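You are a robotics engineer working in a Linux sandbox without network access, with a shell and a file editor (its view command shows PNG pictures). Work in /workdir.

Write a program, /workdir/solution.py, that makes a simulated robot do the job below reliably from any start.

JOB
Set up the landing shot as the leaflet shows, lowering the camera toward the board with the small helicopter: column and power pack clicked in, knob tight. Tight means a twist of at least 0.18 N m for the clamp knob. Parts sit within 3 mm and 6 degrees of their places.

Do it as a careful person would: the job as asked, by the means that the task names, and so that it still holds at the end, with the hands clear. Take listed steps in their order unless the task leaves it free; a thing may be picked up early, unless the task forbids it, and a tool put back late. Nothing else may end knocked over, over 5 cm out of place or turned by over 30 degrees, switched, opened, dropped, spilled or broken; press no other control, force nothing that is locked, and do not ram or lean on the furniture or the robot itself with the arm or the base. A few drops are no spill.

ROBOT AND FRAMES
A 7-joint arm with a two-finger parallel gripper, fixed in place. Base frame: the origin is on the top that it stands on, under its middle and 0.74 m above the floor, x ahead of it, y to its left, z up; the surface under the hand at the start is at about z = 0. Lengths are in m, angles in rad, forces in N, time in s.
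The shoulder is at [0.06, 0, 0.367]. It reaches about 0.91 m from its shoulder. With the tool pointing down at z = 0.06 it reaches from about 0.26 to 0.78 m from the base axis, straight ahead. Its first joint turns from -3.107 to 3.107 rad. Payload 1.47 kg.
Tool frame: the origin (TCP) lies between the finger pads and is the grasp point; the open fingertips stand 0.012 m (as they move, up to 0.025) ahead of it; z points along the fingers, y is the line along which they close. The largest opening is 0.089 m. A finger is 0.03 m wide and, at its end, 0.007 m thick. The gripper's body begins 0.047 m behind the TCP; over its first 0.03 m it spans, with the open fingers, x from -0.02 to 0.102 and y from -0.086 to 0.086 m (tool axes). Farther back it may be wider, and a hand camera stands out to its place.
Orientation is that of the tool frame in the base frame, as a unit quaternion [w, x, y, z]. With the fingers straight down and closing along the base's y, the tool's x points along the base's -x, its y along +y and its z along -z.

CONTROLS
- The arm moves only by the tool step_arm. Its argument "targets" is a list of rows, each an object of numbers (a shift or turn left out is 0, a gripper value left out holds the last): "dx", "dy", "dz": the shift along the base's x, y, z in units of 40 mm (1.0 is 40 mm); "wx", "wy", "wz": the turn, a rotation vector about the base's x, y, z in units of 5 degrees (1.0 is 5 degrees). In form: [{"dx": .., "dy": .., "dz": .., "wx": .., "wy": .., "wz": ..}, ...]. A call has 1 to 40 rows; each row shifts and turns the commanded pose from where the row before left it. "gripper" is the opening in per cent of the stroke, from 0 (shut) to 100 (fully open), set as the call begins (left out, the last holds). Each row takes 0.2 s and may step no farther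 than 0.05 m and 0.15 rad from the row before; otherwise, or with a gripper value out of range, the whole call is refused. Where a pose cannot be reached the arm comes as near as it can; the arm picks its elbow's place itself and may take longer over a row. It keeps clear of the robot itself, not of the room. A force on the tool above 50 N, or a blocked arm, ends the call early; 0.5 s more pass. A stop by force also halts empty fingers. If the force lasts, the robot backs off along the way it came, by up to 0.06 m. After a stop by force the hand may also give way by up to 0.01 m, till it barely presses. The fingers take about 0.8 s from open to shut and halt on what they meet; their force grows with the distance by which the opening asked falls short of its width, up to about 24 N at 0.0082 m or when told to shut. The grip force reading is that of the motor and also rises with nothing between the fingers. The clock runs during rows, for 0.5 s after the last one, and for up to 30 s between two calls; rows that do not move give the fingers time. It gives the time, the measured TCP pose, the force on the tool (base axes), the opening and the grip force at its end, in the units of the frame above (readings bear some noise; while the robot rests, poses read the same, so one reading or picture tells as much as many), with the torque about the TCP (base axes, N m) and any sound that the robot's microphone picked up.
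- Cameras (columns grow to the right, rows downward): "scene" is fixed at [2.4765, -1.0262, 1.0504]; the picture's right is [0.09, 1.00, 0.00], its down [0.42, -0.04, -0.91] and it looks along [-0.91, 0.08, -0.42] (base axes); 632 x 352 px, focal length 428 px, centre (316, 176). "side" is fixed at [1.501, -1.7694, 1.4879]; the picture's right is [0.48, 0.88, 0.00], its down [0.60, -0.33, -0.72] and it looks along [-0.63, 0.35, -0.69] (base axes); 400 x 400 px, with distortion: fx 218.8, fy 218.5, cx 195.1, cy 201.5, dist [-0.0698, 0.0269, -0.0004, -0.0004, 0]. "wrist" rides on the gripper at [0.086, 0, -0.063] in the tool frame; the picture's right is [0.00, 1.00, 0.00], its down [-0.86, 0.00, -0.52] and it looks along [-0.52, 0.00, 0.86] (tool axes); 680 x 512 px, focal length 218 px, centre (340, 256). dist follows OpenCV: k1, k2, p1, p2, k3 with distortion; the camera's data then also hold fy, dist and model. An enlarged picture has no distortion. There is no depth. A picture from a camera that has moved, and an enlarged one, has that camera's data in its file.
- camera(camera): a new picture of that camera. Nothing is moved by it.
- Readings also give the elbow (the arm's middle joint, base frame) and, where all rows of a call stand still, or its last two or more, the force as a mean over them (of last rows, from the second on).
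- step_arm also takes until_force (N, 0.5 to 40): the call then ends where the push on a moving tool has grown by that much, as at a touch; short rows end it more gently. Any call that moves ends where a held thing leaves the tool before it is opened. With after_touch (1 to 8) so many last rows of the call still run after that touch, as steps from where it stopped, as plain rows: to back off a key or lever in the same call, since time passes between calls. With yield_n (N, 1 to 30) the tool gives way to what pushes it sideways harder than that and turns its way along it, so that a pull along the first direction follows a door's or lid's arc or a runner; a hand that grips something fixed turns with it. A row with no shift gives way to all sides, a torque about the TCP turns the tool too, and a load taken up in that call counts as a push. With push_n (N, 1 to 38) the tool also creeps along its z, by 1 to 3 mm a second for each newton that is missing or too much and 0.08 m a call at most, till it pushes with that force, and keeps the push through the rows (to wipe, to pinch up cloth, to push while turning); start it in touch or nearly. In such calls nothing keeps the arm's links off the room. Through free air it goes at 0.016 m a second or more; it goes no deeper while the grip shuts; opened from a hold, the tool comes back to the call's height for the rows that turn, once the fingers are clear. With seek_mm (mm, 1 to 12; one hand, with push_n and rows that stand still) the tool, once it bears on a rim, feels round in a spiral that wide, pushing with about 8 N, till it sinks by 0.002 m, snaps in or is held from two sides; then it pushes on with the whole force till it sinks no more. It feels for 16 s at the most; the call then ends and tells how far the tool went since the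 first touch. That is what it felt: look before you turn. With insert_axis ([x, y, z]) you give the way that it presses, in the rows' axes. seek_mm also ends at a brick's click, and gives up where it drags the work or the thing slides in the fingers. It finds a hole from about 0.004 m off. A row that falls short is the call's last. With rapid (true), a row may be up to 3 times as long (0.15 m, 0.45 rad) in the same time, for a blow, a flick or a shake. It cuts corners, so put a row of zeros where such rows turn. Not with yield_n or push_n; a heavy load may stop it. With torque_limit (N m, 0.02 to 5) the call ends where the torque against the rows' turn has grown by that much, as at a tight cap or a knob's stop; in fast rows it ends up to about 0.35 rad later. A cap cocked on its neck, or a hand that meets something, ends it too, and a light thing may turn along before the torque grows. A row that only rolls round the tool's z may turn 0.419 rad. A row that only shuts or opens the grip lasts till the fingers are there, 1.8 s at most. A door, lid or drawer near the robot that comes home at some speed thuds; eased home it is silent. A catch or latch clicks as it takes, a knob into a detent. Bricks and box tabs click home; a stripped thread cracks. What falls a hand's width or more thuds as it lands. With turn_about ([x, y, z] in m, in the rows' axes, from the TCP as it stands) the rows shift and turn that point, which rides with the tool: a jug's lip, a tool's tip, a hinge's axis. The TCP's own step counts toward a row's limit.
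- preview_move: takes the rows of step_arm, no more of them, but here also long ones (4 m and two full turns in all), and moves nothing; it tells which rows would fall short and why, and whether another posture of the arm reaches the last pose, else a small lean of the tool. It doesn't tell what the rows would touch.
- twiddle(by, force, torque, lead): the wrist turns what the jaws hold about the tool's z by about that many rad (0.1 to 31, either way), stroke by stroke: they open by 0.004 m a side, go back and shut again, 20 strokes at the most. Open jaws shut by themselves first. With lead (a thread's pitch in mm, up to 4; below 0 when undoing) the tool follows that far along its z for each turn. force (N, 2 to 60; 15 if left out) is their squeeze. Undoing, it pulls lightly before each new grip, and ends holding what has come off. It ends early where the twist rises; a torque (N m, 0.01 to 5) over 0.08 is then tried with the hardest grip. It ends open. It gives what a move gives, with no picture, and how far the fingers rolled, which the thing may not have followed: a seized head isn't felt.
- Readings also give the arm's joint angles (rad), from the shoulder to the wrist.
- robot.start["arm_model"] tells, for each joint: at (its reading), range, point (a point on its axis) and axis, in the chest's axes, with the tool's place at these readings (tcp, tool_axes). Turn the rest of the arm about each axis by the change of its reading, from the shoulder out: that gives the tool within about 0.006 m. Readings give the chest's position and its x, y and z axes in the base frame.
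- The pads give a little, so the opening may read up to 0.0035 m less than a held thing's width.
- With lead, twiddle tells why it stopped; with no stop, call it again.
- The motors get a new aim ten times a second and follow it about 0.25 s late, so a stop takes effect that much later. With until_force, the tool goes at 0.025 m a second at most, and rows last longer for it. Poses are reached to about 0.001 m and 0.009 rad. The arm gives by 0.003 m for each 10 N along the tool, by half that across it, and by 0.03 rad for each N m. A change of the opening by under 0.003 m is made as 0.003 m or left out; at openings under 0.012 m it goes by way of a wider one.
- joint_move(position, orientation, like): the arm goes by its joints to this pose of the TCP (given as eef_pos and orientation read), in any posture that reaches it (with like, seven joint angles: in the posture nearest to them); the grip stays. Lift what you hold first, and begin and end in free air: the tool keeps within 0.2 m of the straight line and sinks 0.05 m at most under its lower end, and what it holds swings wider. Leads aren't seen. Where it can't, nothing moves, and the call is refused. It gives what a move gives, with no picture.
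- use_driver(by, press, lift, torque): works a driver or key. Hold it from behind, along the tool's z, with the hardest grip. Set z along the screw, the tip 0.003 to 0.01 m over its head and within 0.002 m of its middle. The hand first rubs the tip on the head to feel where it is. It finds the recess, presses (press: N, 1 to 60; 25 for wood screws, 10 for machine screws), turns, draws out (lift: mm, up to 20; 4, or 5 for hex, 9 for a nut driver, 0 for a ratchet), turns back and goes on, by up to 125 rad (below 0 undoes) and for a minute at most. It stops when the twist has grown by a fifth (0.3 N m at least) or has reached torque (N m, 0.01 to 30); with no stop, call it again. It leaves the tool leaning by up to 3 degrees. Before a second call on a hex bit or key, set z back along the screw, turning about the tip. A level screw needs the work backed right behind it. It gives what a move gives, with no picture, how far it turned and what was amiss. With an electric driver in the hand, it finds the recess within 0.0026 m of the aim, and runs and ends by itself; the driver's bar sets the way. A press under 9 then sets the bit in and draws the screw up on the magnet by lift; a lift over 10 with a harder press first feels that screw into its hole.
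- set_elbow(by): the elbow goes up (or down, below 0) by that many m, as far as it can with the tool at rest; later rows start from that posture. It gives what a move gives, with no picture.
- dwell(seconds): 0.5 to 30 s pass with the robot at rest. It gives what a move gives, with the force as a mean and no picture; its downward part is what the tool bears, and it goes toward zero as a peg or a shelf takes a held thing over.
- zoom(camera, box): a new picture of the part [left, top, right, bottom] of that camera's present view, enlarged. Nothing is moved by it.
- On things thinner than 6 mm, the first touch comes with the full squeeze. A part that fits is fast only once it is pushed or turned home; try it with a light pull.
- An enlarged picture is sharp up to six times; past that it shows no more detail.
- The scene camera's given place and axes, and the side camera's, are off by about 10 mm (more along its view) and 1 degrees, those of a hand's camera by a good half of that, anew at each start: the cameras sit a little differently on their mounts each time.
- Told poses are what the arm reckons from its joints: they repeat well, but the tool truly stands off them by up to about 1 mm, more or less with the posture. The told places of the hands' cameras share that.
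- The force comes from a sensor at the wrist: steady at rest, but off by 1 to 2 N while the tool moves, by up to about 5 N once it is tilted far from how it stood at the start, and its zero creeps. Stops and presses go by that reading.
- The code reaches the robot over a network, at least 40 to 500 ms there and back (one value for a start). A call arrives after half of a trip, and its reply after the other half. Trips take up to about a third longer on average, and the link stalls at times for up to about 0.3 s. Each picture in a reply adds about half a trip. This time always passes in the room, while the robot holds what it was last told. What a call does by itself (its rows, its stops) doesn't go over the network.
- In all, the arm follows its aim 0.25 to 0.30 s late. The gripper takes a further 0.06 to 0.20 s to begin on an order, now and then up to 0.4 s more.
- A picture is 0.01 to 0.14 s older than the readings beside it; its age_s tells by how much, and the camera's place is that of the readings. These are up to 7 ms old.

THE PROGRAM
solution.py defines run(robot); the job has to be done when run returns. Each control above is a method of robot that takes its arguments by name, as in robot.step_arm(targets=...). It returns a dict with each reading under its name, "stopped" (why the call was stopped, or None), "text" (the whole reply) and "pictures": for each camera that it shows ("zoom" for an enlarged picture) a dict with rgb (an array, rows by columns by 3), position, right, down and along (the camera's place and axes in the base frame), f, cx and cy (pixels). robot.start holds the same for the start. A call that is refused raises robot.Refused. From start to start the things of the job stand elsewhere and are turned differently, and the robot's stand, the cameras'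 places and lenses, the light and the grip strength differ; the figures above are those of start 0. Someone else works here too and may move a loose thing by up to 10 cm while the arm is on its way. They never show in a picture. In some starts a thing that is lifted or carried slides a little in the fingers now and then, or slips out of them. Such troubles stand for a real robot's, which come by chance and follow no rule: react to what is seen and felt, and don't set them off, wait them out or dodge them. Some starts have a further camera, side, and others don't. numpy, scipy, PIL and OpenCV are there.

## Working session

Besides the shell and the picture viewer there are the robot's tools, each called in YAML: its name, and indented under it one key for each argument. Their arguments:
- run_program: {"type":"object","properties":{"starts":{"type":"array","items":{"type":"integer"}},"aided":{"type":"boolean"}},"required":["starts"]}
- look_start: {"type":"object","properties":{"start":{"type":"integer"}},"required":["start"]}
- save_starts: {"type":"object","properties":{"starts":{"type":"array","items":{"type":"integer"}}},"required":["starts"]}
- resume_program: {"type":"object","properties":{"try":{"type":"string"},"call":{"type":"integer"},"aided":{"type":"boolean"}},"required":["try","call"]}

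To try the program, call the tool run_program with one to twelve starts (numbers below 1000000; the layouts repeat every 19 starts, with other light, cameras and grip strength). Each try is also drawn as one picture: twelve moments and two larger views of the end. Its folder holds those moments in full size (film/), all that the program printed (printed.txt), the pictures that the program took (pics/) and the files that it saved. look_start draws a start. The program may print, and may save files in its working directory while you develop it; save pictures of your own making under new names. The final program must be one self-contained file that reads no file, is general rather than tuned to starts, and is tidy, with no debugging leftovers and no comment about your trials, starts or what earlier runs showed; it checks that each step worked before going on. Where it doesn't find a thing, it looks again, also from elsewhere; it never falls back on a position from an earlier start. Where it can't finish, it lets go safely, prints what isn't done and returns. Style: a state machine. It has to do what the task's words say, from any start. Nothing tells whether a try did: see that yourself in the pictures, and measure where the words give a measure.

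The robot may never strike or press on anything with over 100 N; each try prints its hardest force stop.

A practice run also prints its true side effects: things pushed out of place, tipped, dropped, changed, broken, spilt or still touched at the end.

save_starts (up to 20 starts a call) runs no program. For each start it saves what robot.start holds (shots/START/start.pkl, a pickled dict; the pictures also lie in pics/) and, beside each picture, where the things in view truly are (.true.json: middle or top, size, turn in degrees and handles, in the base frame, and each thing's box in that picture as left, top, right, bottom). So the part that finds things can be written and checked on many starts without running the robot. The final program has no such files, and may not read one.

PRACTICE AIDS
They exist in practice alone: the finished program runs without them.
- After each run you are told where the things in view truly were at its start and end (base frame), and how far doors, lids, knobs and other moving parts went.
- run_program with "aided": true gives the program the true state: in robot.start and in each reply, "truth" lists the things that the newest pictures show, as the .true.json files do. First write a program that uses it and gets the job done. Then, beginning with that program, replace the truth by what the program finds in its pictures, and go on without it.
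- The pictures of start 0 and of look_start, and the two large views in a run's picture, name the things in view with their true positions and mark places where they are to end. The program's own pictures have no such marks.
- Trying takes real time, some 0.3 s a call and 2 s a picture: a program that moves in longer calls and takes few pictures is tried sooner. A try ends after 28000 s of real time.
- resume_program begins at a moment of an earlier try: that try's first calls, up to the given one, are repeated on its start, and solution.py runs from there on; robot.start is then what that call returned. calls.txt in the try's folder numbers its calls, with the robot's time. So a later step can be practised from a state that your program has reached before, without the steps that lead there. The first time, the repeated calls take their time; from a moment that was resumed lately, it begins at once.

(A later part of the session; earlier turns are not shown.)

```bash
cd /workdir && cat src/50_motion.py src/55_grasp.py
```

```text
# -------------------------------------------------------------- kinematics
class Kinematics:
    """Forward and inverse kinematics for many poses at once, from the robot's own arm model."""

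    def __init__(self, start):
        model, chest = start['arm_model'], np.array(start['chest position'])
        self.at = np.array(model['at'])
        self.lo, self.hi = np.array(model['range']).T
        self.point, self.axis = np.array(model['point']) + chest, unit(np.array(model['axis']))
        self.tool = frame(Rot.from_matrix(np.array(model['tool_axes']).T).as_matrix(), model['tcp'] + chest)
        self.cross = np.cross(np.eye(3), self.axis[:, None])
        self.bends = np.linspace(3.1, 0.42, 60)
        span = self.forward(np.outer(self.bends, np.eye(7)[3]))[1][:, 4] - self.point[1]
        self.spans, self.leans = norm(span), np.arctan2(span[:, 0], span[:, 2])

    def forward(self, q):
        """Tool poses, points on the joints' axes and those axes for rows of joint angles."""
        d = np.atleast_2d(q) - self.at
        R, t = np.broadcast_to(np.eye(3), (len(d), 3, 3)), np.zeros((len(d), 3))
        points, axes = np.empty((2, len(d), 7, 3))
        sin, versine = np.sin(d)[..., None, None], 1 - np.cos(d)[..., None, None]
        for j, K in enumerate(self.cross):
            points[:, j], axes[:, j] = R @ self.point[j] + t, R @ self.axis[j]
            R = R @ (np.eye(3) + sin[:, j] * K + versine[:, j] * (K @ K))
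            t = points[:, j] - R @ self.point[j]
        T = np.tile(np.eye(4), (len(d), 1, 1))
        T[:, :3, :3], T[:, :3, 3] = R, t
        return T @ self.tool, points, axes

    def inverse(self, goals, q, rounds=20, margin=0.06):
        """Damped least squares from the seeds q; gives the angles and which rows reached their goal."""
        lo, hi = self.lo + margin, self.hi - margin
        q = np.clip(np.atleast_2d(q), lo, hi)
        goals, live = np.broadcast_to(goals, (len(q), 4, 4)), np.arange(len(q))
        for _ in range(rounds):
            T, points, axes = self.forward(q[live])
            spin = Rot.from_matrix(goals[live, :3, :3] @ T[:, :3, :3].transpose(0, 2, 1)).as_rotvec()
            miss = np.hstack([goals[live, :3, 3] - T[:, :3, 3], 0.3 * spin])
            J = np.concatenate([np.cross(axes, T[:, None, :3, 3] - points), 0.3 * axes], 2).transpose(0, 2, 1)
            off = norm(miss) > 2e-4
            live, miss, J = live[off], miss[off], J[off]
            if not len(live):
                break
            size = norm(miss)[:, None]
            miss, damping = miss * np.minimum(1, 0.12 / size), (1e-5 + 0.02 * np.minimum(size, 0.1))[..., None]
            for _ in range(2):
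                Jt = J.transpose(0, 2, 1)
                dq = (Jt @ np.linalg.solve(J @ Jt + damping * np.eye(6), miss[..., None]))[..., 0]
                J = J * ~(((q[live] <= lo) & (dq < 0)) | ((q[live] >= hi) & (dq > 0)))[:, None]
            q[live] = np.clip(q[live] + dq, lo, hi)
        return q, ~np.isin(np.arange(len(q)), live)

    def seeds(self, goals):
        """For each goal, rough postures with the elbow up or to a side and the wrist either way."""
        out = []
        span = apply(goals, (0, 0, -0.247)) - self.point[1]
        reach = np.hypot(span[:, 0], span[:, 1])
        span[:, :2] *= (1 - 0.04 / np.maximum(reach, 0.08))[:, None]
        for swing in (0, 0.7, -0.7):
            q = np.zeros((len(goals), 7))
            q[:, 2], q[:, 3] = swing, np.interp(norm(span), self.spans, self.bends)
            q[:, 1] = np.arctan2(norm(span[:, :2]), span[:, 2]) - np.interp(norm(span), self.spans, self.leans)
            wrist = self.forward(q)[1][:, 4] - self.point[1]
            q[:, 0] = np.arctan2(span[:, 1], span[:, 0]) - np.arctan2(wrist[:, 1], wrist[:, 0])
            M = self.forward(q)[0][:, :3, :3].transpose(0, 2, 1) @ goals[:, :3, :3]
            for way in (1, -1):
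                q[:, 4] = np.arctan2(-way * M[:, 1, 2], -way * M[:, 0, 2])
                q[:, 5] = way * np.arccos(np.clip(M[:, 2, 2], -1, 1))
                q[:, 6] = np.arctan2(-way * M[:, 2, 1], way * M[:, 2, 0])
                out.append(q.copy())
        return np.stack(out, 1)

    def strain(self, q):
        """How awkward postures are: near the joints' ends, stretched out or with the elbow swung aside."""
        room = np.minimum(q - self.lo, self.hi - q)
        return ((np.maximum(0, 1 - room / 0.45) ** 2).sum(-1) + np.maximum(0, 1.1 - q[..., 3])
                + 0.15 * np.abs(q[..., 2]) + 0.05 * np.abs(q[..., 4]) + 0.3 * (q[..., 5] < 0.25))


# ---------------------------------------------------------------- planning
def clearance(spheres, boxes):
    """The least gap between each set of spheres (..., n, 4) and the boxes, up to 0.05."""
    points, radii = spheres[..., :3].reshape(-1, 3), spheres[..., 3].ravel()
    gap = np.full(len(points), 0.05)
    for T, half, rounded in boxes:
        span = np.abs(T[:3, :3]) @ half + 0.05
        near = np.nonzero(np.abs(points[:, 0] - T[0, 3]) - radii < span[0])[0]
        near = near[(np.abs(points[near, 1:] - T[1:3, 3]) - radii[near, None] < span[1:]).all(1)]
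        if len(near):
            local = np.abs((points[near] - T[:3, 3]) @ T[:3, :3])
            out = np.column_stack([norm(local[:, :2]) - half[0], local[:, 2] - half[2]]) if rounded else local - half
            gap[near] = np.minimum(gap[near], norm(np.maximum(out, 0)) + np.minimum(out.max(1), 0) - radii[near])
    return gap.reshape(spheres.shape[:-1]).min(-1)


def lowest(T, spheres):
    """The height of the lowest point of spheres that ride on one pose or on each of a stack of poses."""
    return (T[..., 2, :3] @ spheres[:, :3].T - spheres[:, 3]).min(-1) + T[..., 2, 3]


def placed(T, boxes):
    return [(T @ pose, half, rounded) for pose, half, rounded in boxes]


def carried(T, spheres):
    """Spheres (n, 4) carried by one pose or by each of a stack of poses."""
    centres = apply(T, spheres[:, :3])
    return np.concatenate([centres, np.broadcast_to(spheres[:, 3:], centres.shape[:-1] + (1,))], -1)


class Planner:
    """Finds clear postures and clear ways between them."""

    def __init__(self, start):
        self.kin = Kinematics(start)
        self.random = np.random.default_rng(0)

    def gaps(self, q, boxes, load=None):
        """For rows of joint angles, the least gap of the arm's links and of the spheres riding on the tool."""
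        T, points, axes = self.kin.forward(q)
        shoulder, elbow, wrist, flange = points[:, 1], points[:, 3], points[:, 4], T[:, :3, 3] - 0.247 * T[:, :3, 2]
        links = [(wrist - s * axes[:, 4], r) for s, r in ((0, 0.062), (0.07, 0.068), (0.15, 0.066), (0.23, 0.066))]
        links += [(wrist + s * axes[:, 5], 0.052) for s in (-0.04, 0.04)]
        links += [((wrist + flange) / 2, 0.056), (elbow, 0.1), (elbow / 2 + (wrist - 0.23 * axes[:, 4]) / 2, 0.075)]
        spheres = np.stack([np.column_stack([centre, np.full(len(T), r)]) for centre, r in links], 1)
        gap = np.minimum(clearance(spheres, boxes), (spheres[..., 2] - spheres[..., 3]).min(1))
        if load is not None:
            spheres = carried(T, load)
            gap = np.minimum(gap, clearance(spheres, boxes))
            for share in (0.3, 0.65, 1):
                upper_arm = shoulder + share * (elbow - shoulder)
                gap = np.minimum(gap, (norm(spheres[..., :3] - upper_arm[:, None]) - spheres[..., 3]).min(1) - 0.085)
        return gap

    def postures(self, tracks, boxes, near=None):
        """For each track of tool poses (n, k, 4, 4), the best posture at its first pose from which the
        arm follows all of it with its links clear, and that posture's cost (infinite without one)."""
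        seeds = self.kin.seeds(tracks[:, -1])
        if near is not None:
            seeds = np.concatenate([seeds, np.broadcast_to(near, (len(seeds), 1, 7))], 1)
        n, m = seeds.shape[:2]
        q, cost, live = seeds.reshape(-1, 7), np.zeros(n * m), np.arange(n * m)
        for k in reversed(range(tracks.shape[1])):
            if len(live):
                new, good = self.kin.inverse(tracks[live // m, k], q[live])
                if k < tracks.shape[1] - 1:
                    good &= np.abs(new - q[live]).max(1) < 0.9
                gap = self.gaps(new, boxes)
                cost[live] = np.maximum(cost[live], self.kin.strain(new) + np.maximum(0, 1 - gap / 0.04))
                q[live] = new
                live = live[good & (gap > 0.005)]
        if near is not None:
            cost += 0.04 * np.abs(q - near).sum(1)
        cost = np.where(np.isin(np.arange(n * m), live), cost, np.inf).reshape(n, m)
        best = cost.argmin(1)
        return q.reshape(n, m, 7)[np.arange(n), best], cost.min(1)

    def route(self, start, goal, boxes, load, floor, margin=0.035):
        """Joint waypoints from start to goal that keep the load above a floor, and everything clear by a
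        margin that narrows only close to the two ends."""
        ends = np.array([start, goal])
        room = np.minimum(self.gaps(ends, boxes, load) - 0.003, margin)
        floor = min(floor, lowest(self.kin.forward(ends)[0], load).min()) - 0.01
        weights = np.array([1, 1, 0.7, 0.7, 0.4, 0.4, 0.2])

        def clear(q):
            away = norm((q[:, None] - ends) * weights)
            return ((self.gaps(q, boxes, load) > np.minimum((room + 0.06 * away).min(1), margin))
                    & (lowest(self.kin.forward(q)[0], load) > floor))

        def joined(a, b):
            steps = int(norm((b - a) * weights) / 0.025) + 2
            return clear(np.linspace(a, b, steps)).all()

        if joined(start, goal):
            return [goal]
        trees = [[(start, None)], [(goal, None)]]
        raised = [self.raised(q, height) for height in (0.08, 0.16, 0.26) for q in ends]
        for attempt in range(600):
            aim = raised.pop(0) if raised else self.detour(start, goal, attempt)
            if not clear(aim[None])[0]:
                continue
            links = []
            for tree in trees:
                nearest = sorted(tree, key=lambda node: norm((node[0] - aim) * weights))[:2]
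                parent = next((node for node in nearest if joined(node[0], aim)), None)
                if parent is not None:
                    tree.append((aim, parent))
                    links.append(parent)
            if len(links) == 2:
                way = self.ancestry(links[0])[::-1] + [aim] + self.ancestry(links[1])
                short = [0]
                while short[-1] < len(way) - 1:
                    here = short[-1]
                    short.append(next((k for k in range(len(way) - 1, here + 1, -1) if joined(way[here], way[k])),
                                      here + 1))
                return [way[k] for k in short[1:]]
        raise Trouble('no clear way for the arm')

    def raised(self, q, height):
        return self.kin.inverse(shift(0, 0, height) @ self.kin.forward(q)[0][0], q)[0][0]

    def detour(self, start, goal, attempt):
        q = start + self.random.uniform(-0.1, 1.1) * (goal - start)
        q = q + self.random.normal(size=7) * min(0.15 + 0.01 * attempt, 0.8)
        return self.raised(q, self.random.uniform(0, 0.25))

    @staticmethod
    def ancestry(node):
        return [node[0]] + (Planner.ancestry(node[1]) if node[1] is not None else [])


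# --------------------------------------------------------------- the robot
ROW_KEYS, ROW_UNITS = ('dx', 'dy', 'dz', 'wx', 'wy', 'wz'), np.repeat([0.04, np.radians(5)], 3)


class Arm:
    """The robot's controls in terms of poses, and its latest readings."""

    def __init__(self, robot):
        self.robot, self.mount, self.tone, self.clicks = robot, CAMERA_IN_TOOL, None, 0
        self.focal = None
        self.read(robot.start)

    def read(self, reply):
        w, x, y, z = reply['orientation']
        self.pose = frame(Rot.from_quat([x, y, z, w]).as_matrix(), reply['eef_pos'])
        self.q, self.width = np.array(reply['joint angles']), reply['width']
        self.force = np.array(reply.get('mean force', reply['contact_force']))
        self.stopped = reply['stopped']
        self.clicks += 'snap' in str(reply.get('heard'))
        self.aim = self.pose

    def call(self, control, **arguments):
        try:
            return getattr(self.robot, control)(**arguments)
        except self.robot.Refused as refusal:
            raise Refusal(str(refusal))

    @staticmethod
    def rows(move, spin, step):
        count = int(max(1, np.ceil(norm(move) / step), np.ceil(norm(spin) / 0.1)))
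        return [dict(zip(ROW_KEYS, (np.r_[move, spin] / ROW_UNITS / count).tolist()))] * count

    def step(self, rows, **options):
        """Run rows, and keep track of the commanded pose, about which the tool's own scatters."""
        for first in range(0, len(rows), 40):
            aim, some = self.aim, rows[first:first + 40]
            self.read(self.call('step_arm', targets=some, **options))
            if self.stopped:
                return False
            total = np.array([sum(row.get(key, 0) for row in some) for key in ROW_KEYS]) * ROW_UNITS
            aim = frame(turn(*total[3:]) @ aim[:3, :3], aim[:3, 3] + total[:3])
            miss = np.r_[self.pose[:3, 3] - aim[:3, 3], rotation_between(aim, self.pose)]
            if norm(miss[:3]) < 0.005 and 'push_n' not in options:
                miss *= 0.25 * total.any()
                self.aim = frame(turn(*miss[3:]) @ aim[:3, :3], aim[:3, 3] + miss[:3])
        return True

    def move_by(self, move, spin=(0, 0, 0), step=0.02, **options):
        """A straight move; tells whether it ran to its end."""
        return self.step(self.rows(move, spin, step), **options)

    def move_to(self, T, step=0.02, **options):
        return self.move_by(T[:3, 3] - self.aim[:3, 3], rotation_between(self.aim, T), step, **options)

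    def go_to(self, T, step=0.02, **options):
        """A straight move through what should be free air."""
        if not self.move_to(T, step, **options):
            raise Trouble(f'the arm was stopped: {self.stopped}')

    def can_move_to(self, T):
        rows = self.rows(T[:3, 3] - self.pose[:3, 3], rotation_between(self.pose, T), 0.02)
        return 'fall short' not in self.call('preview_move', targets=rows[:40])['text']

    def swing_to(self, T, q):
        x, y, z, w = Rot.from_matrix(T[:3, :3]).as_quat().tolist()
        self.read(self.call('joint_move', position=T[:3, 3].tolist(), orientation=[w, x, y, z], like=q.tolist()))
        if self.stopped:
            raise Trouble(f'the arm was stopped: {self.stopped}')
        self.aim = T

    def set_opening(self, width):
        if width == 0 or abs(width - self.width) > 0.002:
            self.step([{}], gripper=float(np.clip(100 * width / STROKE, 0, 100)))

    def rest(self):
        """Stand still for a moment; gives the mean force."""
        self.step([{}] * 3)
        return self.force

    def look(self, points=None, border=0.008):
        """A picture of the hand camera; with points, enlarged to them and a border round them."""
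        if points is not None:
            local = apply(inv(self.pose @ self.mount), points)
            depth = np.maximum(local[:, 2:], 0.02)
            uv = self.focal * local[:, :2] / depth + (340, 256)
            low, high = (uv - self.focal * border / depth).min(0), (uv + self.focal * border / depth).max(0)
            half = max(57, *((high - low) / 2 * (1, 4 / 3))) * np.array([1, 0.753])
            if half[0] < 310:
                middle = np.clip((low + high) / 2, half, (680, 512) - half)
                reply = self.call('zoom', camera='wrist', box=np.r_[middle - half, middle + half].astype(int).tolist())
                return View(reply['pictures']['zoom'], self.pose, self.mount, self.width, self.tone)
        view = View(self.call('camera', camera='wrist')['pictures']['wrist'], self.pose, self.mount, self.width)
        self.focal, self.tone = view.f, view.tone
        return view



# ------------------------------------------------------------------ grasps
BACK_OFF = shift(0, 0, -0.055)
CARRY_HEIGHT = 0.085
LEAST_SLACK = 0.008


def over(tools, spheres, rise=0., height=CARRY_HEIGHT):
    """The tool poses lifted by rise, and further till what rides on them is at this height."""
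    lifted = np.array(tools)
    lifted[..., 2, 3] += np.maximum(rise, height - lowest(lifted, spheres))
    return lifted


def widest_opening(tool, width, boxes):
    """The roomiest opening round a part of this width with which the hand slides clear of the boxes."""
    for slack in (0.022, 0.016, 0.012):
        opening = min(width + slack, STROKE)
        if hand_gaps(tool[None], width, slack, boxes)[0] > 0.0025 and lowest(tool, hand_spheres(opening)) > 0.001:
            return opening
    return width + LEAST_SLACK


def hand_gaps(tools, width, slack, boxes):
    """How clear of the boxes the hand stays as it slides in to these poses with some slack, and shuts."""
    gap = clearance(carried(tools, hand_spheres(width)), boxes)
    for back in (0, 0.012, 0.03, 0.055):
        live = gap > 0
        spheres = carried(tools[live] @ shift(0, 0, -back), hand_spheres(min(width + slack, STROKE)))
        gap[live] = np.minimum(gap[live], clearance(spheres, boxes))
    return gap


class Grasps:
    """The ways to hold one part, as tool poses in its frame. A family shares a grip and an attitude."""

    def __init__(self, part, planner):
        self.part, self.planner, self.shunned, self.margin = part, planner, [], 0.0015
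        families = [family for grip in part.grips for family in self.families(grip) if len(family[0])]
        self.poses, self.widths, self.cost, self.depth, self.aside = map(np.concatenate, zip(*families))
        self.family = np.repeat(np.arange(len(families)), [len(family[0]) for family in families])
        self.aside += 2.5 * np.maximum(0, 0.5 - unit(apply(self.poses, CAMERA_IN_TOOL[:3, 3]))[:, 2])
        if part is KNOB:
            self.aside[(self.poses[:, 2, 2] > -0.999) | (norm(self.poses[:, :2, 3]) > 1e-4)] = np.inf

    def families(self, grip):
        part, centre, tip = self.part, grip.points.mean((0, 1)), fingertip(grip.width)
        down = -UP if abs(grip.axis[2]) < 0.99 else np.array([1., 0, 0])
        z = unit(down - (down @ grip.axis) * grip.axis)
        upright = np.column_stack([np.cross(grip.axis, z), grip.axis, z])
        grid = np.array(list(itertools.product(np.arange(-12, 13) * 0.005, [0], np.arange(-24, 33) * 0.002)))
        flips = (0, np.pi) if part.folds == 1 or abs(grip.axis[2]) > 0.99 else (0,)
        hand = hand_spheres(grip.width)[PAD_SPHERES:]
        if part not in BOULDERS:
            hand = np.vstack([hand, hand_spheres(grip.width + 0.005)[:PAD_SPHERES]])
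        for lean, flip in itertools.product(np.arange(24) * np.pi / 12, flips):
            R = upright @ turn(0, lean, 0) @ turn(0, 0, flip)
            spots = (grip.points - centre) @ R
            low, high = spots.min((0, 1)) - (0.015, 0, 0), spots.max((0, 1)) + (0.015, 0, 0.033)
            ends = grid[((grid > low) & (grid < high))[:, ::2].all(1)]
            aside, behind = (ends[:, None, None, k] - spots[..., k] for k in (0, 2))
            inside = np.minimum(0.015 - np.abs(aside), np.minimum(behind, 0.033 - behind)).min(2)
            held = np.clip(1 + (inside - grip.margin) / 0.003, 0, 1)
            cover = held.sum(1)
            good = np.nonzero((cover >= grip.share * cover.max()) & (held.max(1) == 1))[0]
            contact = held[good] @ spots.mean(1) / cover[good, None]
            lever = norm((contact - (part.balance - centre) @ R)[:, ::2])
            cost = (0.8 * (1 - cover[good] / cover.max()) + part.weight * lever / 0.06
                    + 20 * np.abs(contact[:, 0] - ends[good, 0]) + 10 * np.abs(ends[good, 2] - contact[:, 2] - 0.012))
            poses = np.tile(frame(R), (len(good), 1, 1))
            poses[:, :3, 3] = centre + (ends[good] - (0, 0, tip)) @ R.T
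            rows = [np.nonzero(ends[good, 2] == depth)[0] for depth in np.unique(ends[good, 2])]
            order = np.unique([row[k] for row in rows for k in (0, cost[row].argmin(), len(row) // 2, -1)])
            order = order[clearance(carried(poses[order], hand), part.boxes) > 0.002]
            yield (poses[order], np.full(len(order), grip.width), cost[order], ends[good[order], 2],
                   25 * norm((centre + contact[order] @ R.T)[:, :2]) * (part.bearer is not None))

    def only(self, pose, width):
        """The one grasp that the hand has."""
        hold = copy.copy(self)
        hold.poses, hold.widths, hold.margin, hold.shunned = pose[None], np.array([width]), 0., []
        hold.cost, hold.depth, hold.aside, hold.family = np.zeros((4, 1), int)
        return hold

    def over_table(self, poses):
        """Tool poses (grasp, pose) for the part at these poses, and their costs with only the table in the way."""
        tools = poses @ self.poses[:, None]
        lean = np.arccos(np.clip(-tools[..., 2, 2], -1, 1))
        cost = np.where(lean < 1.62, 0.7 * lean ** 2 + 2 * np.abs(tools[..., 2, 1]), np.inf)
        for width in np.unique(self.widths):
            rows = self.widths == width
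            height = np.minimum(*(lowest(tools[rows], hand_spheres(width + slack)) for slack in (0, 0.02)))
            cost[rows] += np.where(height > 0.8 * self.margin, np.maximum(0, 0.5 - height / 0.006), np.inf)
        return tools, cost

    def rate(self, poses, boxes, rise, wanted=True):
        """The cost of each wanted grasp (rows) with the part at each pose (columns); infinite where the hand
        or the arm can't slide in, shut and lift the part by rise."""
        tools, cost = self.over_table(poses)
        cost[~np.broadcast_to(wanted, len(cost))] = np.inf
        for width in np.unique(self.widths):
            i, j = np.nonzero(np.isfinite(cost) & (self.widths == width)[:, None])
            gap = hand_gaps(tools[i, j], width, LEAST_SLACK, boxes)
            cost[i, j] += np.where(gap > self.margin, 1.5 * np.maximum(0, 1 - gap / 0.009) ** 2, np.inf)
        i, j = np.nonzero(np.isfinite(cost))
        if len(i):
            group = np.unique(self.family[i] * len(poses) + j, return_inverse=True)[1]
            order = np.lexsort((self.depth[i], group))
            first = np.searchsorted(group[order], np.arange(group.max() + 1))
            shallow, deep = order[first], order[np.r_[first[1:], len(order)] - 1]
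            strain = self.postures(tools[i[deep], j[deep]], boxes, rise)[1][group]
            shallow = shallow[np.isinf(strain[shallow])]
            if len(shallow):
                strain[shallow] = self.postures(tools[i[shallow], j[shallow]], boxes, rise)[1]
            cost[i, j] += strain
            for T in self.shunned:
                like = (np.abs(tools[i, j, :3, :3] - T[:3, :3]).max((1, 2)) < 0.3)
                cost[i, j] += 1.5 * (like & (norm(tools[i, j, :3, 3] - T[:3, 3]) < 0.06))
        return cost

    def postures(self, tools, boxes, rise, order=1, near=None):
        """Postures and costs for sliding in to these tool poses and lifting, or in the opposite order."""
        backed, hand = tools @ BACK_OFF, hand_spheres(0.05)
        track = [over(backed, hand), backed, tools, over(tools, hand, rise)]
        return self.planner.postures(np.stack(track[::order], 1), boxes, near)

    def ways_down(self):
        """Poses in which to let go of the part on the table, from each of which it settles in one of its stances;
        for each that stance's index, and for each grasp (rows) and pose (columns) the best twin and its cost."""
        part, poses, settles, twins, costs = self.part, [], [], [], []
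        for k, stance in enumerate(part.stances):
            for way, tilt in [(0, 0)] + [(way, 0.4) for way in np.arange(8) * np.pi / 4]:
                poses.append(part.set_on_table(turn(tilt * np.cos(way), tilt * np.sin(way), 0) @ stance[:3, :3]))
                cost = self.over_table(poses[-1] @ part.twins)[1]
                settles.append(k)
                twins.append(cost.argmin(1))
                costs.append(cost.min(1) + 5 * tilt)
        return poses, np.array(settles), np.transpose(twins), np.transpose(costs)

    def least_cost(self, scene):
        """The cost of the easiest grasp of the part where it lies."""
        part = self.part
        return (self.rate(scene.parts[part] @ part.twins, scene.boxes(part), 0.06).min(1) + self.cost).min()

    def plan(self, scene, early=False, regrasp=1.6):
        """The best grasp of the part, as its index and the part's twin that it is for, and the pose on the
        table at which to set the part down, if it is taken early or can't well be taken straight home."""
        part, then = self.part, scene.at_turn_of(self.part) if early else scene
        here, boxes = scene.parts[part], scene.boxes(part)
        pick = self.rate(here @ part.twins, boxes, 0.06)
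        finish = self.rate(then.home(part) @ part.twins, then.boxes(part), part.depth + 0.03).min(1) + self.aside
        _, settles, _, down = self.ways_down
        settled, after = np.searchsorted(settles, settles), self.cost + finish
        for _ in range(3):
            by_table = regrasp + down + 0.8 * (settles > 0) + (down + after[:, None]).min(0)[settled]
            after = self.cost + np.minimum(finish, by_table.min(1))
        onward = self.cost[:, None] + np.column_stack([by_table, finish + (np.inf if early else 0)])
        spots, in_the_way = scene.free_spots(part, here[:3, 3]), boxes + then.boxes(part) * early
        for attempt in itertools.count():
            total = pick.min(1)[:, None] + onward
            best, way = np.unravel_index(total.argmin(), total.shape)
            twin, family = pick[best].argmin(), np.nonzero(self.family == self.family[best])[0]
            if np.isinf(total[best, way]):
                raise Trouble(f'no way to grasp the {part.name}')
            tools = here @ part.twins[twin] @ self.poses[family]
            tools[:, :2, 3] += 0.004 * unit(tools[:, :2, 3])
            pick[family[np.isinf(self.postures(tools, boxes, 0.06)[1])], twin] = np.inf
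            if np.isfinite(pick[best, twin]):
                stage = None if way == len(settles) else self.stage(best, way, settled[way], after, in_the_way, spots)
                if way == len(settles) or stage is not None:
                    return best, part.twins[twin], stage
                onward[family if attempt < 20 else slice(None), way] = np.inf

    def stage(self, grasp, way, settled, after, boxes, spots):
        """Where the part is best let go from a grasp in one of the ways down, to be taken anew once it has settled."""
        (rests, _, twin_for, down), twins, best = self.ways_down, self.part.twins, (np.inf, None)
        useful = down[:, settled] + after < (down[:, settled] + after).min() + 0.7
        for rank, spot in enumerate(spots):
            places = np.array([flat(*spot[:2], yaw) for yaw in np.arange(12) * np.pi / 6])
            poses = places @ rests[way] @ twins[twin_for[grasp, way]]
            put = self.rate(poses, boxes, 0.06, np.arange(len(after)) == grasp)[grasp]
            take = [self.rate(places @ rests[settled] @ twins[k], boxes, 0.06, useful & (twin_for[:, settled] == k))
                    for k in np.unique(twin_for[useful, settled])]
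            body = clearance(carried(poses, self.part.spheres), boxes)
            cost = put + (np.min(take, 0) + after[:, None]).min(0) + 0.2 * rank + np.where(body > 0.012, -10 * body, np.inf)
            if cost.min() < best[0]:
                best = (cost.min(), poses[cost.argmin()])
        return best[1]
```

```bash
cd /workdir && cat src/60_pilot.py src/70_spotter.py
```

```text
class Scene:
    """What is known of the table, and the floor above which the hand is safe from what is not known."""

    def __init__(self):
        self.board = self.leaflet = None
        self.parts, self.lost_at, self.fast, self.floor = {}, {}, set(), 0.29
        self.spots = np.array([(x, y, 0.) for x in np.arange(-0.8, 0.8, 0.025) for y in np.arange(-0.8, 0.8, 0.025)])
        self.is_table = np.zeros(len(self.spots), bool)

    def boxes(self, but=None):
        boxes = list(STAND_BOXES)
        if self.board is not None:
            boxes += placed(self.board, BOARD_BOXES + WALL_BOXES)
            if self.leaflet is None:
                boxes += placed(self.board, [box(640, 300, 0, 280, 0, 270)])
        if self.leaflet is not None:
            boxes += placed(self.leaflet, LEAFLET_BOXES)
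        return boxes + [b for part, T in self.parts.items() if part is not but for b in placed(T, part.boxes)]

    def bodies(self, but=None):
        fixed = [(STAND, np.eye(4)), (BOARD, self.board), (LEAFLET, self.leaflet)]
        loose = [(part.shape, T) for part, T in self.parts.items() if part is not but]
        return [(shape, T) for shape, T in fixed + loose if T is not None]

    def home(self, part):
        """Where the leaflet puts a part, going by where its bearer is."""
        return levelled((self.board if part.bearer is None else self.parts[part.bearer]) @ part.seat)

    def at_turn_of(self, part):
        """The scene as it will be once the parts before this one are in their places."""
        scene = copy.copy(self)
        scene.parts = dict(self.parts)
        for earlier in PARTS[:PARTS.index(part)]:
            scene.parts[earlier] = scene.home(earlier)
        return scene

    def level(self, spot):
        """The height of what a thing at this spot rests on."""
        return GROUND / 1000 if (np.abs(apply(inv(self.board), spot)[:2]) < BOARD_BOXES[0][1][:2]).all() else 0.

    def lose(self, part):
        if part not in self.fast:
            self.lost_at[part] = apply(self.parts.pop(part), part.shape.middle)

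    def missing(self):
        return [part for part in PARTS if part not in self.parts]

    def map_table(self, view):
        uv = view.project(self.spots)
        seen = view.contains(uv)
        self.is_table[seen] |= view.colours['table'][tuple(uv[seen].astype(int).T[::-1])]

    def free_spots(self, part, near):
        """Roomy places on the table for a part, within easy reach and not far from near, the best first."""
        outside = self.spots[~self.is_table]
        spots = np.array([spot for spot in self.spots[self.is_table & (np.abs(norm(self.spots) - 0.48) < 0.17)]
                          if norm(outside - spot).min() > 0.045]).reshape(-1, 3)
        ball = np.column_stack([spots + (0, 0, 0.02), np.full(len(spots), part.shape.radius + 0.03)])
        cost = -40 * clearance(ball[:, None], self.boxes(part)) + 4 * np.abs(norm(spots) - 0.48) + norm(spots - near)
        best = []
        for spot in spots[np.argsort(cost)]:
            if all(norm(spot - other) > 0.09 for other in best):
                best.append(spot)
        return best[:4]


ATTITUDES = np.array([frame(turn(lean * np.cos(way), lean * np.sin(way), 0) @ turn(0, 0, yaw) @ turn(0, np.pi, 0))
                      for lean in (0, 0.3, 0.6, 0.9) for way in np.arange(8 if lean else 1) * np.pi / 4
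                      for yaw in np.arange(12) * np.pi / 6])


class Pilot:
    """Takes the hand, and what it holds, through the free space of the scene."""

    def __init__(self, robot, scene):
        self.arm, self.planner, self.scene = Arm(robot), Planner(robot.start), scene
        self.held = self.in_hand = self.anchor = self.support = None
        self.handled = set()

    def load(self):
        spheres = hand_spheres(self.arm.width)
        return spheres if self.held is None else np.vstack([spheres, carried(self.in_hand, self.held.spheres)])

    def travel(self, T, q):
        """Go by the joints to the pose T in the posture q, in legs short enough to run as planned."""
        kin = self.planner.kin
        legs = self.planner.route(self.arm.q, q, self.scene.boxes(), self.load(), self.scene.floor)
        here = self.arm.q
        while legs:
            way = kin.forward(np.linspace(here, legs[0], 11))[0]
            path = way[:, :3, 3]
            if (norm(path - np.linspace(path[0], path[-1], 11)).max() < 0.1
                    and path[:, 2].min() > min(path[0, 2], path[-1, 2]) - 0.03):
                try:
                    self.arm.swing_to(way[-1] if len(legs) > 1 else T, legs[0])
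                    here = legs.pop(0)
                    continue
                except Refusal:
                    if np.abs(legs[0] - here).max() < 0.1:
                        raise
            legs.insert(0, (here + legs[0]) / 2)

    def face(self, point, distance, slant, unlike=()):
        """Bring the camera to see the point from about this far and this far off the vertical,
        with the hand turned otherwise than in the poses unlike."""
        boxes = self.scene.boxes()
        for scale in (1, 1.25, 1.6, 2.2):
            poses = ATTITUDES.copy()
            aim = apply(self.arm.mount, scale * distance * unit(np.array([0, -0.3, 1])))
            poses[:, :3, 3] = point - poses[:, :3, :3] @ aim
            rays = unit(apply(poses, self.arm.mount[:3, 3]) - point)
            cost = 2 * np.abs(np.arccos(rays[:, 2]) - slant)
            for T in unlike:
                cost += 0.6 * np.maximum(0, 1.4 - Rot.from_matrix(poses[:, :3, :3] @ T[:3, :3].T).magnitude())
                cost += 1.5 * np.maximum(0, 0.45 - norm(poses[:, 2, :3] - T[2, :3]))
            sight = point + rays[:, None] * np.linspace(0.05, scale * distance, 12)[:, None]
            cost += 2 * (clearance(np.dstack([sight, np.full(sight.shape[:2], 0.01)]), boxes) < 0)
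            load = self.load()
            free = (clearance(carried(poses, load), boxes) > 0.025) & (lowest(poses, load) > self.scene.floor)
            if free.any():
                q, strain = self.planner.postures(poses[free, None], boxes, self.arm.q)
                best = np.argmin(strain + cost[free])
                if strain[best] + cost[free][best] < 1.5 * scale:
                    return self.travel(poses[free][best], q[best])
        raise Trouble('no place to look from')

    def rise(self, least=0.):
        """Go straight up to carrying height."""
        top = over(self.arm.aim, self.load(), least)
        if top[2, 3] > self.arm.aim[2, 3] + 0.002:
            self.arm.go_to(top, 0.012)

    def slide_to(self, T):
        """Move the open hand in to a pose, minding any touch."""
        if not self.arm.move_to(T, 0.005, until_force=5) and not self.arm.move_to(T, 0.002, until_force=5):
            if norm(T[:3, 3] - self.arm.pose[:3, 3]) > 0.003:
                raise Trouble('the hand met something')

    def take(self, part, width):
        """Shut the fingers on a part that should be this wide between them."""
        self.arm.set_opening(0)
        self.handled.add(part)
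        if abs(self.arm.width + 0.0005 - width) > 0.004:
            self.arm.set_opening(max(width, self.arm.width) + LEAST_SLACK)
            raise Trouble(f'the fingers missed the {part.name}')
        self.held, self.in_hand = part, inv(self.arm.pose) @ self.scene.parts.pop(part)
        self.anchor, self.support = self.in_hand, 0.

    def is_holding(self):
        return self.held is not None and self.arm.width > 0.008

    def lift_out(self):
        """Raise the held part clear of whatever is under it."""
        for _ in range(5):
            self.rise(0.012)
            if clearance(carried(self.arm.pose, self.load()), self.scene.boxes()) > 0.01:
                break

    def back_out(self):
        """Draw the empty hand back if it is among things, and rise."""
        hand = carried(self.arm.pose, self.load())
        if min(clearance(hand, self.scene.boxes()), lowest(np.eye(4), hand) - 0.03) < 0.015:
            self.arm.move_to(self.arm.aim @ BACK_OFF, 0.008, until_force=15)
        self.rise()

    def lower(self, level, force):
        """Take the tool down toward a level till it meets this force; gives how far above the level it stays."""
        arm = self.arm
        arm.move_by(-(arm.aim[2, 3] - level + 0.005) * UP, step=0.002, until_force=force)
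        return arm.pose[2, 3] - level

    def release(self, T):
        """Let go of the held part at the pose T, slide back from it and rise."""
        arm, part = self.arm, self.held
        arm.set_opening(widest_opening(arm.pose, arm.width + 0.0015, self.scene.boxes()))
        self.scene.parts[part], self.held = T, None
        arm.go_to(arm.aim @ BACK_OFF, 0.008)
        self.rise()


LIKELY = 0.45
HOLDS = np.array([[(0.0007, 0.0004, 0.0007, 0.006, 0.015, 0.006), (0.006, 0.0004, 0.006, 0.01, 0.2, 0.01)],
                  [(0.001, 0.001, 0.0005, 0.015, 0.015, 0.08), (0.006, 0.002, 0.006, 0.1, 0.2, 0.1)]])
SLIDES = [(x, 0, z, 0, a, 0) for x, z in ((0, 0), (0, 0.008), (0.008, 0.004), (-0.008, 0.004)) for a in (0, 0.2, -0.2)]


class Spotter:
    """Keeps the scene, and the pose of what the hand holds, true to what the hand camera sees."""

    def __init__(self, pilot):
        self.pilot, self.arm, self.scene = pilot, pilot.arm, pilot.scene

    def scan(self, thorough=False):
        """From one wide picture, forget the parts that have left their places and look for the missing ones."""
        scene, view = self.scene, self.arm.look()
        scene.map_table(view)
        for part, T in list(scene.parts.items()):
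            if has_left(part, T, view, scene.bodies(part)):
                scene.lose(part)
        for colour in dict.fromkeys(part.colour for part in scene.missing()):
            for spot in list(strangers(view, scene.bodies(), colour))[:5]:
                wanted = [part for part in scene.missing() if part.colour == colour]
                taken = [b for part, T in scene.parts.items() for b in placed(T, part.boxes)]
                if wanted and clearance(np.array([[*spot[:2], 0.015, 0.]]), taken) > 0.002:
                    self.identify(wanted, spot + scene.level(spot) * UP, thorough)

    def identify(self, parts, spot, thorough):
        """Enter in the scene the one of these parts that lies near a spot, if any does."""
        view, found = self.arm.look(spot[None] + 0.02 * UP, max(part.shape.radius for part in parts) + 0.045), []
        for part in parts:
            usual = part.stances[:2 if part in (COLUMN, PACK) else 1]
            stances = part.stances if thorough or part in self.pilot.handled else usual
            reach = 0.065 if part.shape.radius > 0.04 else 0.035
            found.append((*locate(part, view, spot, reach, self.scene.bodies(), stances), part))
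        T, rated, part = max(found, key=lambda entry: entry[1])
        if rated > LIKELY:
            self.scene.parts[part] = T

    def relocate(self, part):
        """Measure a part anew where it was last seen, or forget it if it isn't about there."""
        old = self.scene.parts[part]
        spot = apply(old, part.balance) * (1, 1, 0)
        spot[2] = self.scene.level(spot)
        stances = [shift(*-spot) @ old] + part.stances * (part in self.pilot.handled)
        view = self.arm.look(apply(old, part.shape.v), 0.02)
        T, rated = locate(part, view, spot, 0.02, self.scene.bodies(part), stances)
        if rated > LIKELY:
            self.scene.parts[part] = part.turned_like(T, old)
        else:
            self.scene.lose(part)

    def measure_held(self, view):
        """Find how the held part sits between the fingers: near where it was gripped, unless it has slid."""
        pilot, tool = self.pilot, self.arm.pose
        part, gripped, pivot = pilot.held, tool @ pilot.anchor, tool @ shift(0, 0, 0.008)
        firm, loose = HOLDS[int(part in BOULDERS)]

        def fitted(guess, sigma):
            return fit(part.shape, guess, [view], sigma, 0.005, self.scene.bodies(), pivot, part.blur)

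        T, support = fitted(gripped, firm)
        slides = SLIDES if support < max(0.55, pilot.support - 0.06) else SLIDES[:1]
        slid, better = max((fitted(pivot @ twist(np.array(slide)) @ inv(pivot) @ gripped, loose) for slide in slides),
                           key=lambda found: found[1])
        if better > support + 0.04:
            T, support, pilot.anchor = slid, better, inv(tool) @ part.turned_like(slid, gripped)
        if support < 0.4:
            raise Trouble(f'the {part.name} does not show in the hand')
        pilot.in_hand, pilot.support = inv(tool) @ part.turned_like(T, gripped), support

    def measure_seat(self, part, view, held=()):
        """Where a part's home appears in a view, or None if its bearer doesn't show."""
        scene, bearer, home = self.scene, part.bearer, self.scene.home(part)
        shape, T = (BOARD_CLOSE, scene.board) if bearer is None else (bearer.shape, scene.parts[bearer])
        others = [body for body in scene.bodies(bearer) if body[0] is not BOARD] + list(held)
        tilt, yaw = {BRACKET: (0.01, 0.02), CAMERA: (0.01, 0.03), COLUMN: (0.002, 0.01)}.get(bearer, (0.002, 0.003))
        sigma = np.array([0.002, 0.002, 0.0005, tilt, tilt, yaw])
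        seen, support = fit(shape, T, [view], sigma, 0.004, others, shift(*home[:3, 3] + part.depth * UP))
        return levelled(seen @ part.seat) if support > 0.4 else None

    def measure_placed(self, parts, point, distance, sides):
        """Look at placed parts from several sides and enter where they are, forgetting those that don't show."""
        scene, tried, views = self.scene, [], {part: [] for part in parts}
        homes = {part: scene.home(part) for part in parts}
        for _ in range(sides):
            self.pilot.face(point, distance, 0.65, tried)
            tried.append(self.arm.pose)
            for part in parts:
                view = self.arm.look(apply(scene.parts[part], part.shape.v), 0.022)
                seat = self.measure_seat(part, view)
                if seat is not None:
                    view.pose = shift(*(homes[part] - seat)[:3, 3]) @ view.pose
                views[part].append(view)
        for part in parts:
            old, sigma = scene.parts[part], np.array([0.004, 0.004, 0.002, 0.03, 0.03, 0.15])
            T, support = fit(part.shape, old, views[part], sigma, 0.006, scene.bodies(part), blur=part.blur)
            scene.parts[part] = part.turned_like(T if support > LIKELY else old, homes[part])
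            if support <= LIKELY:
                scene.lose(part)
```

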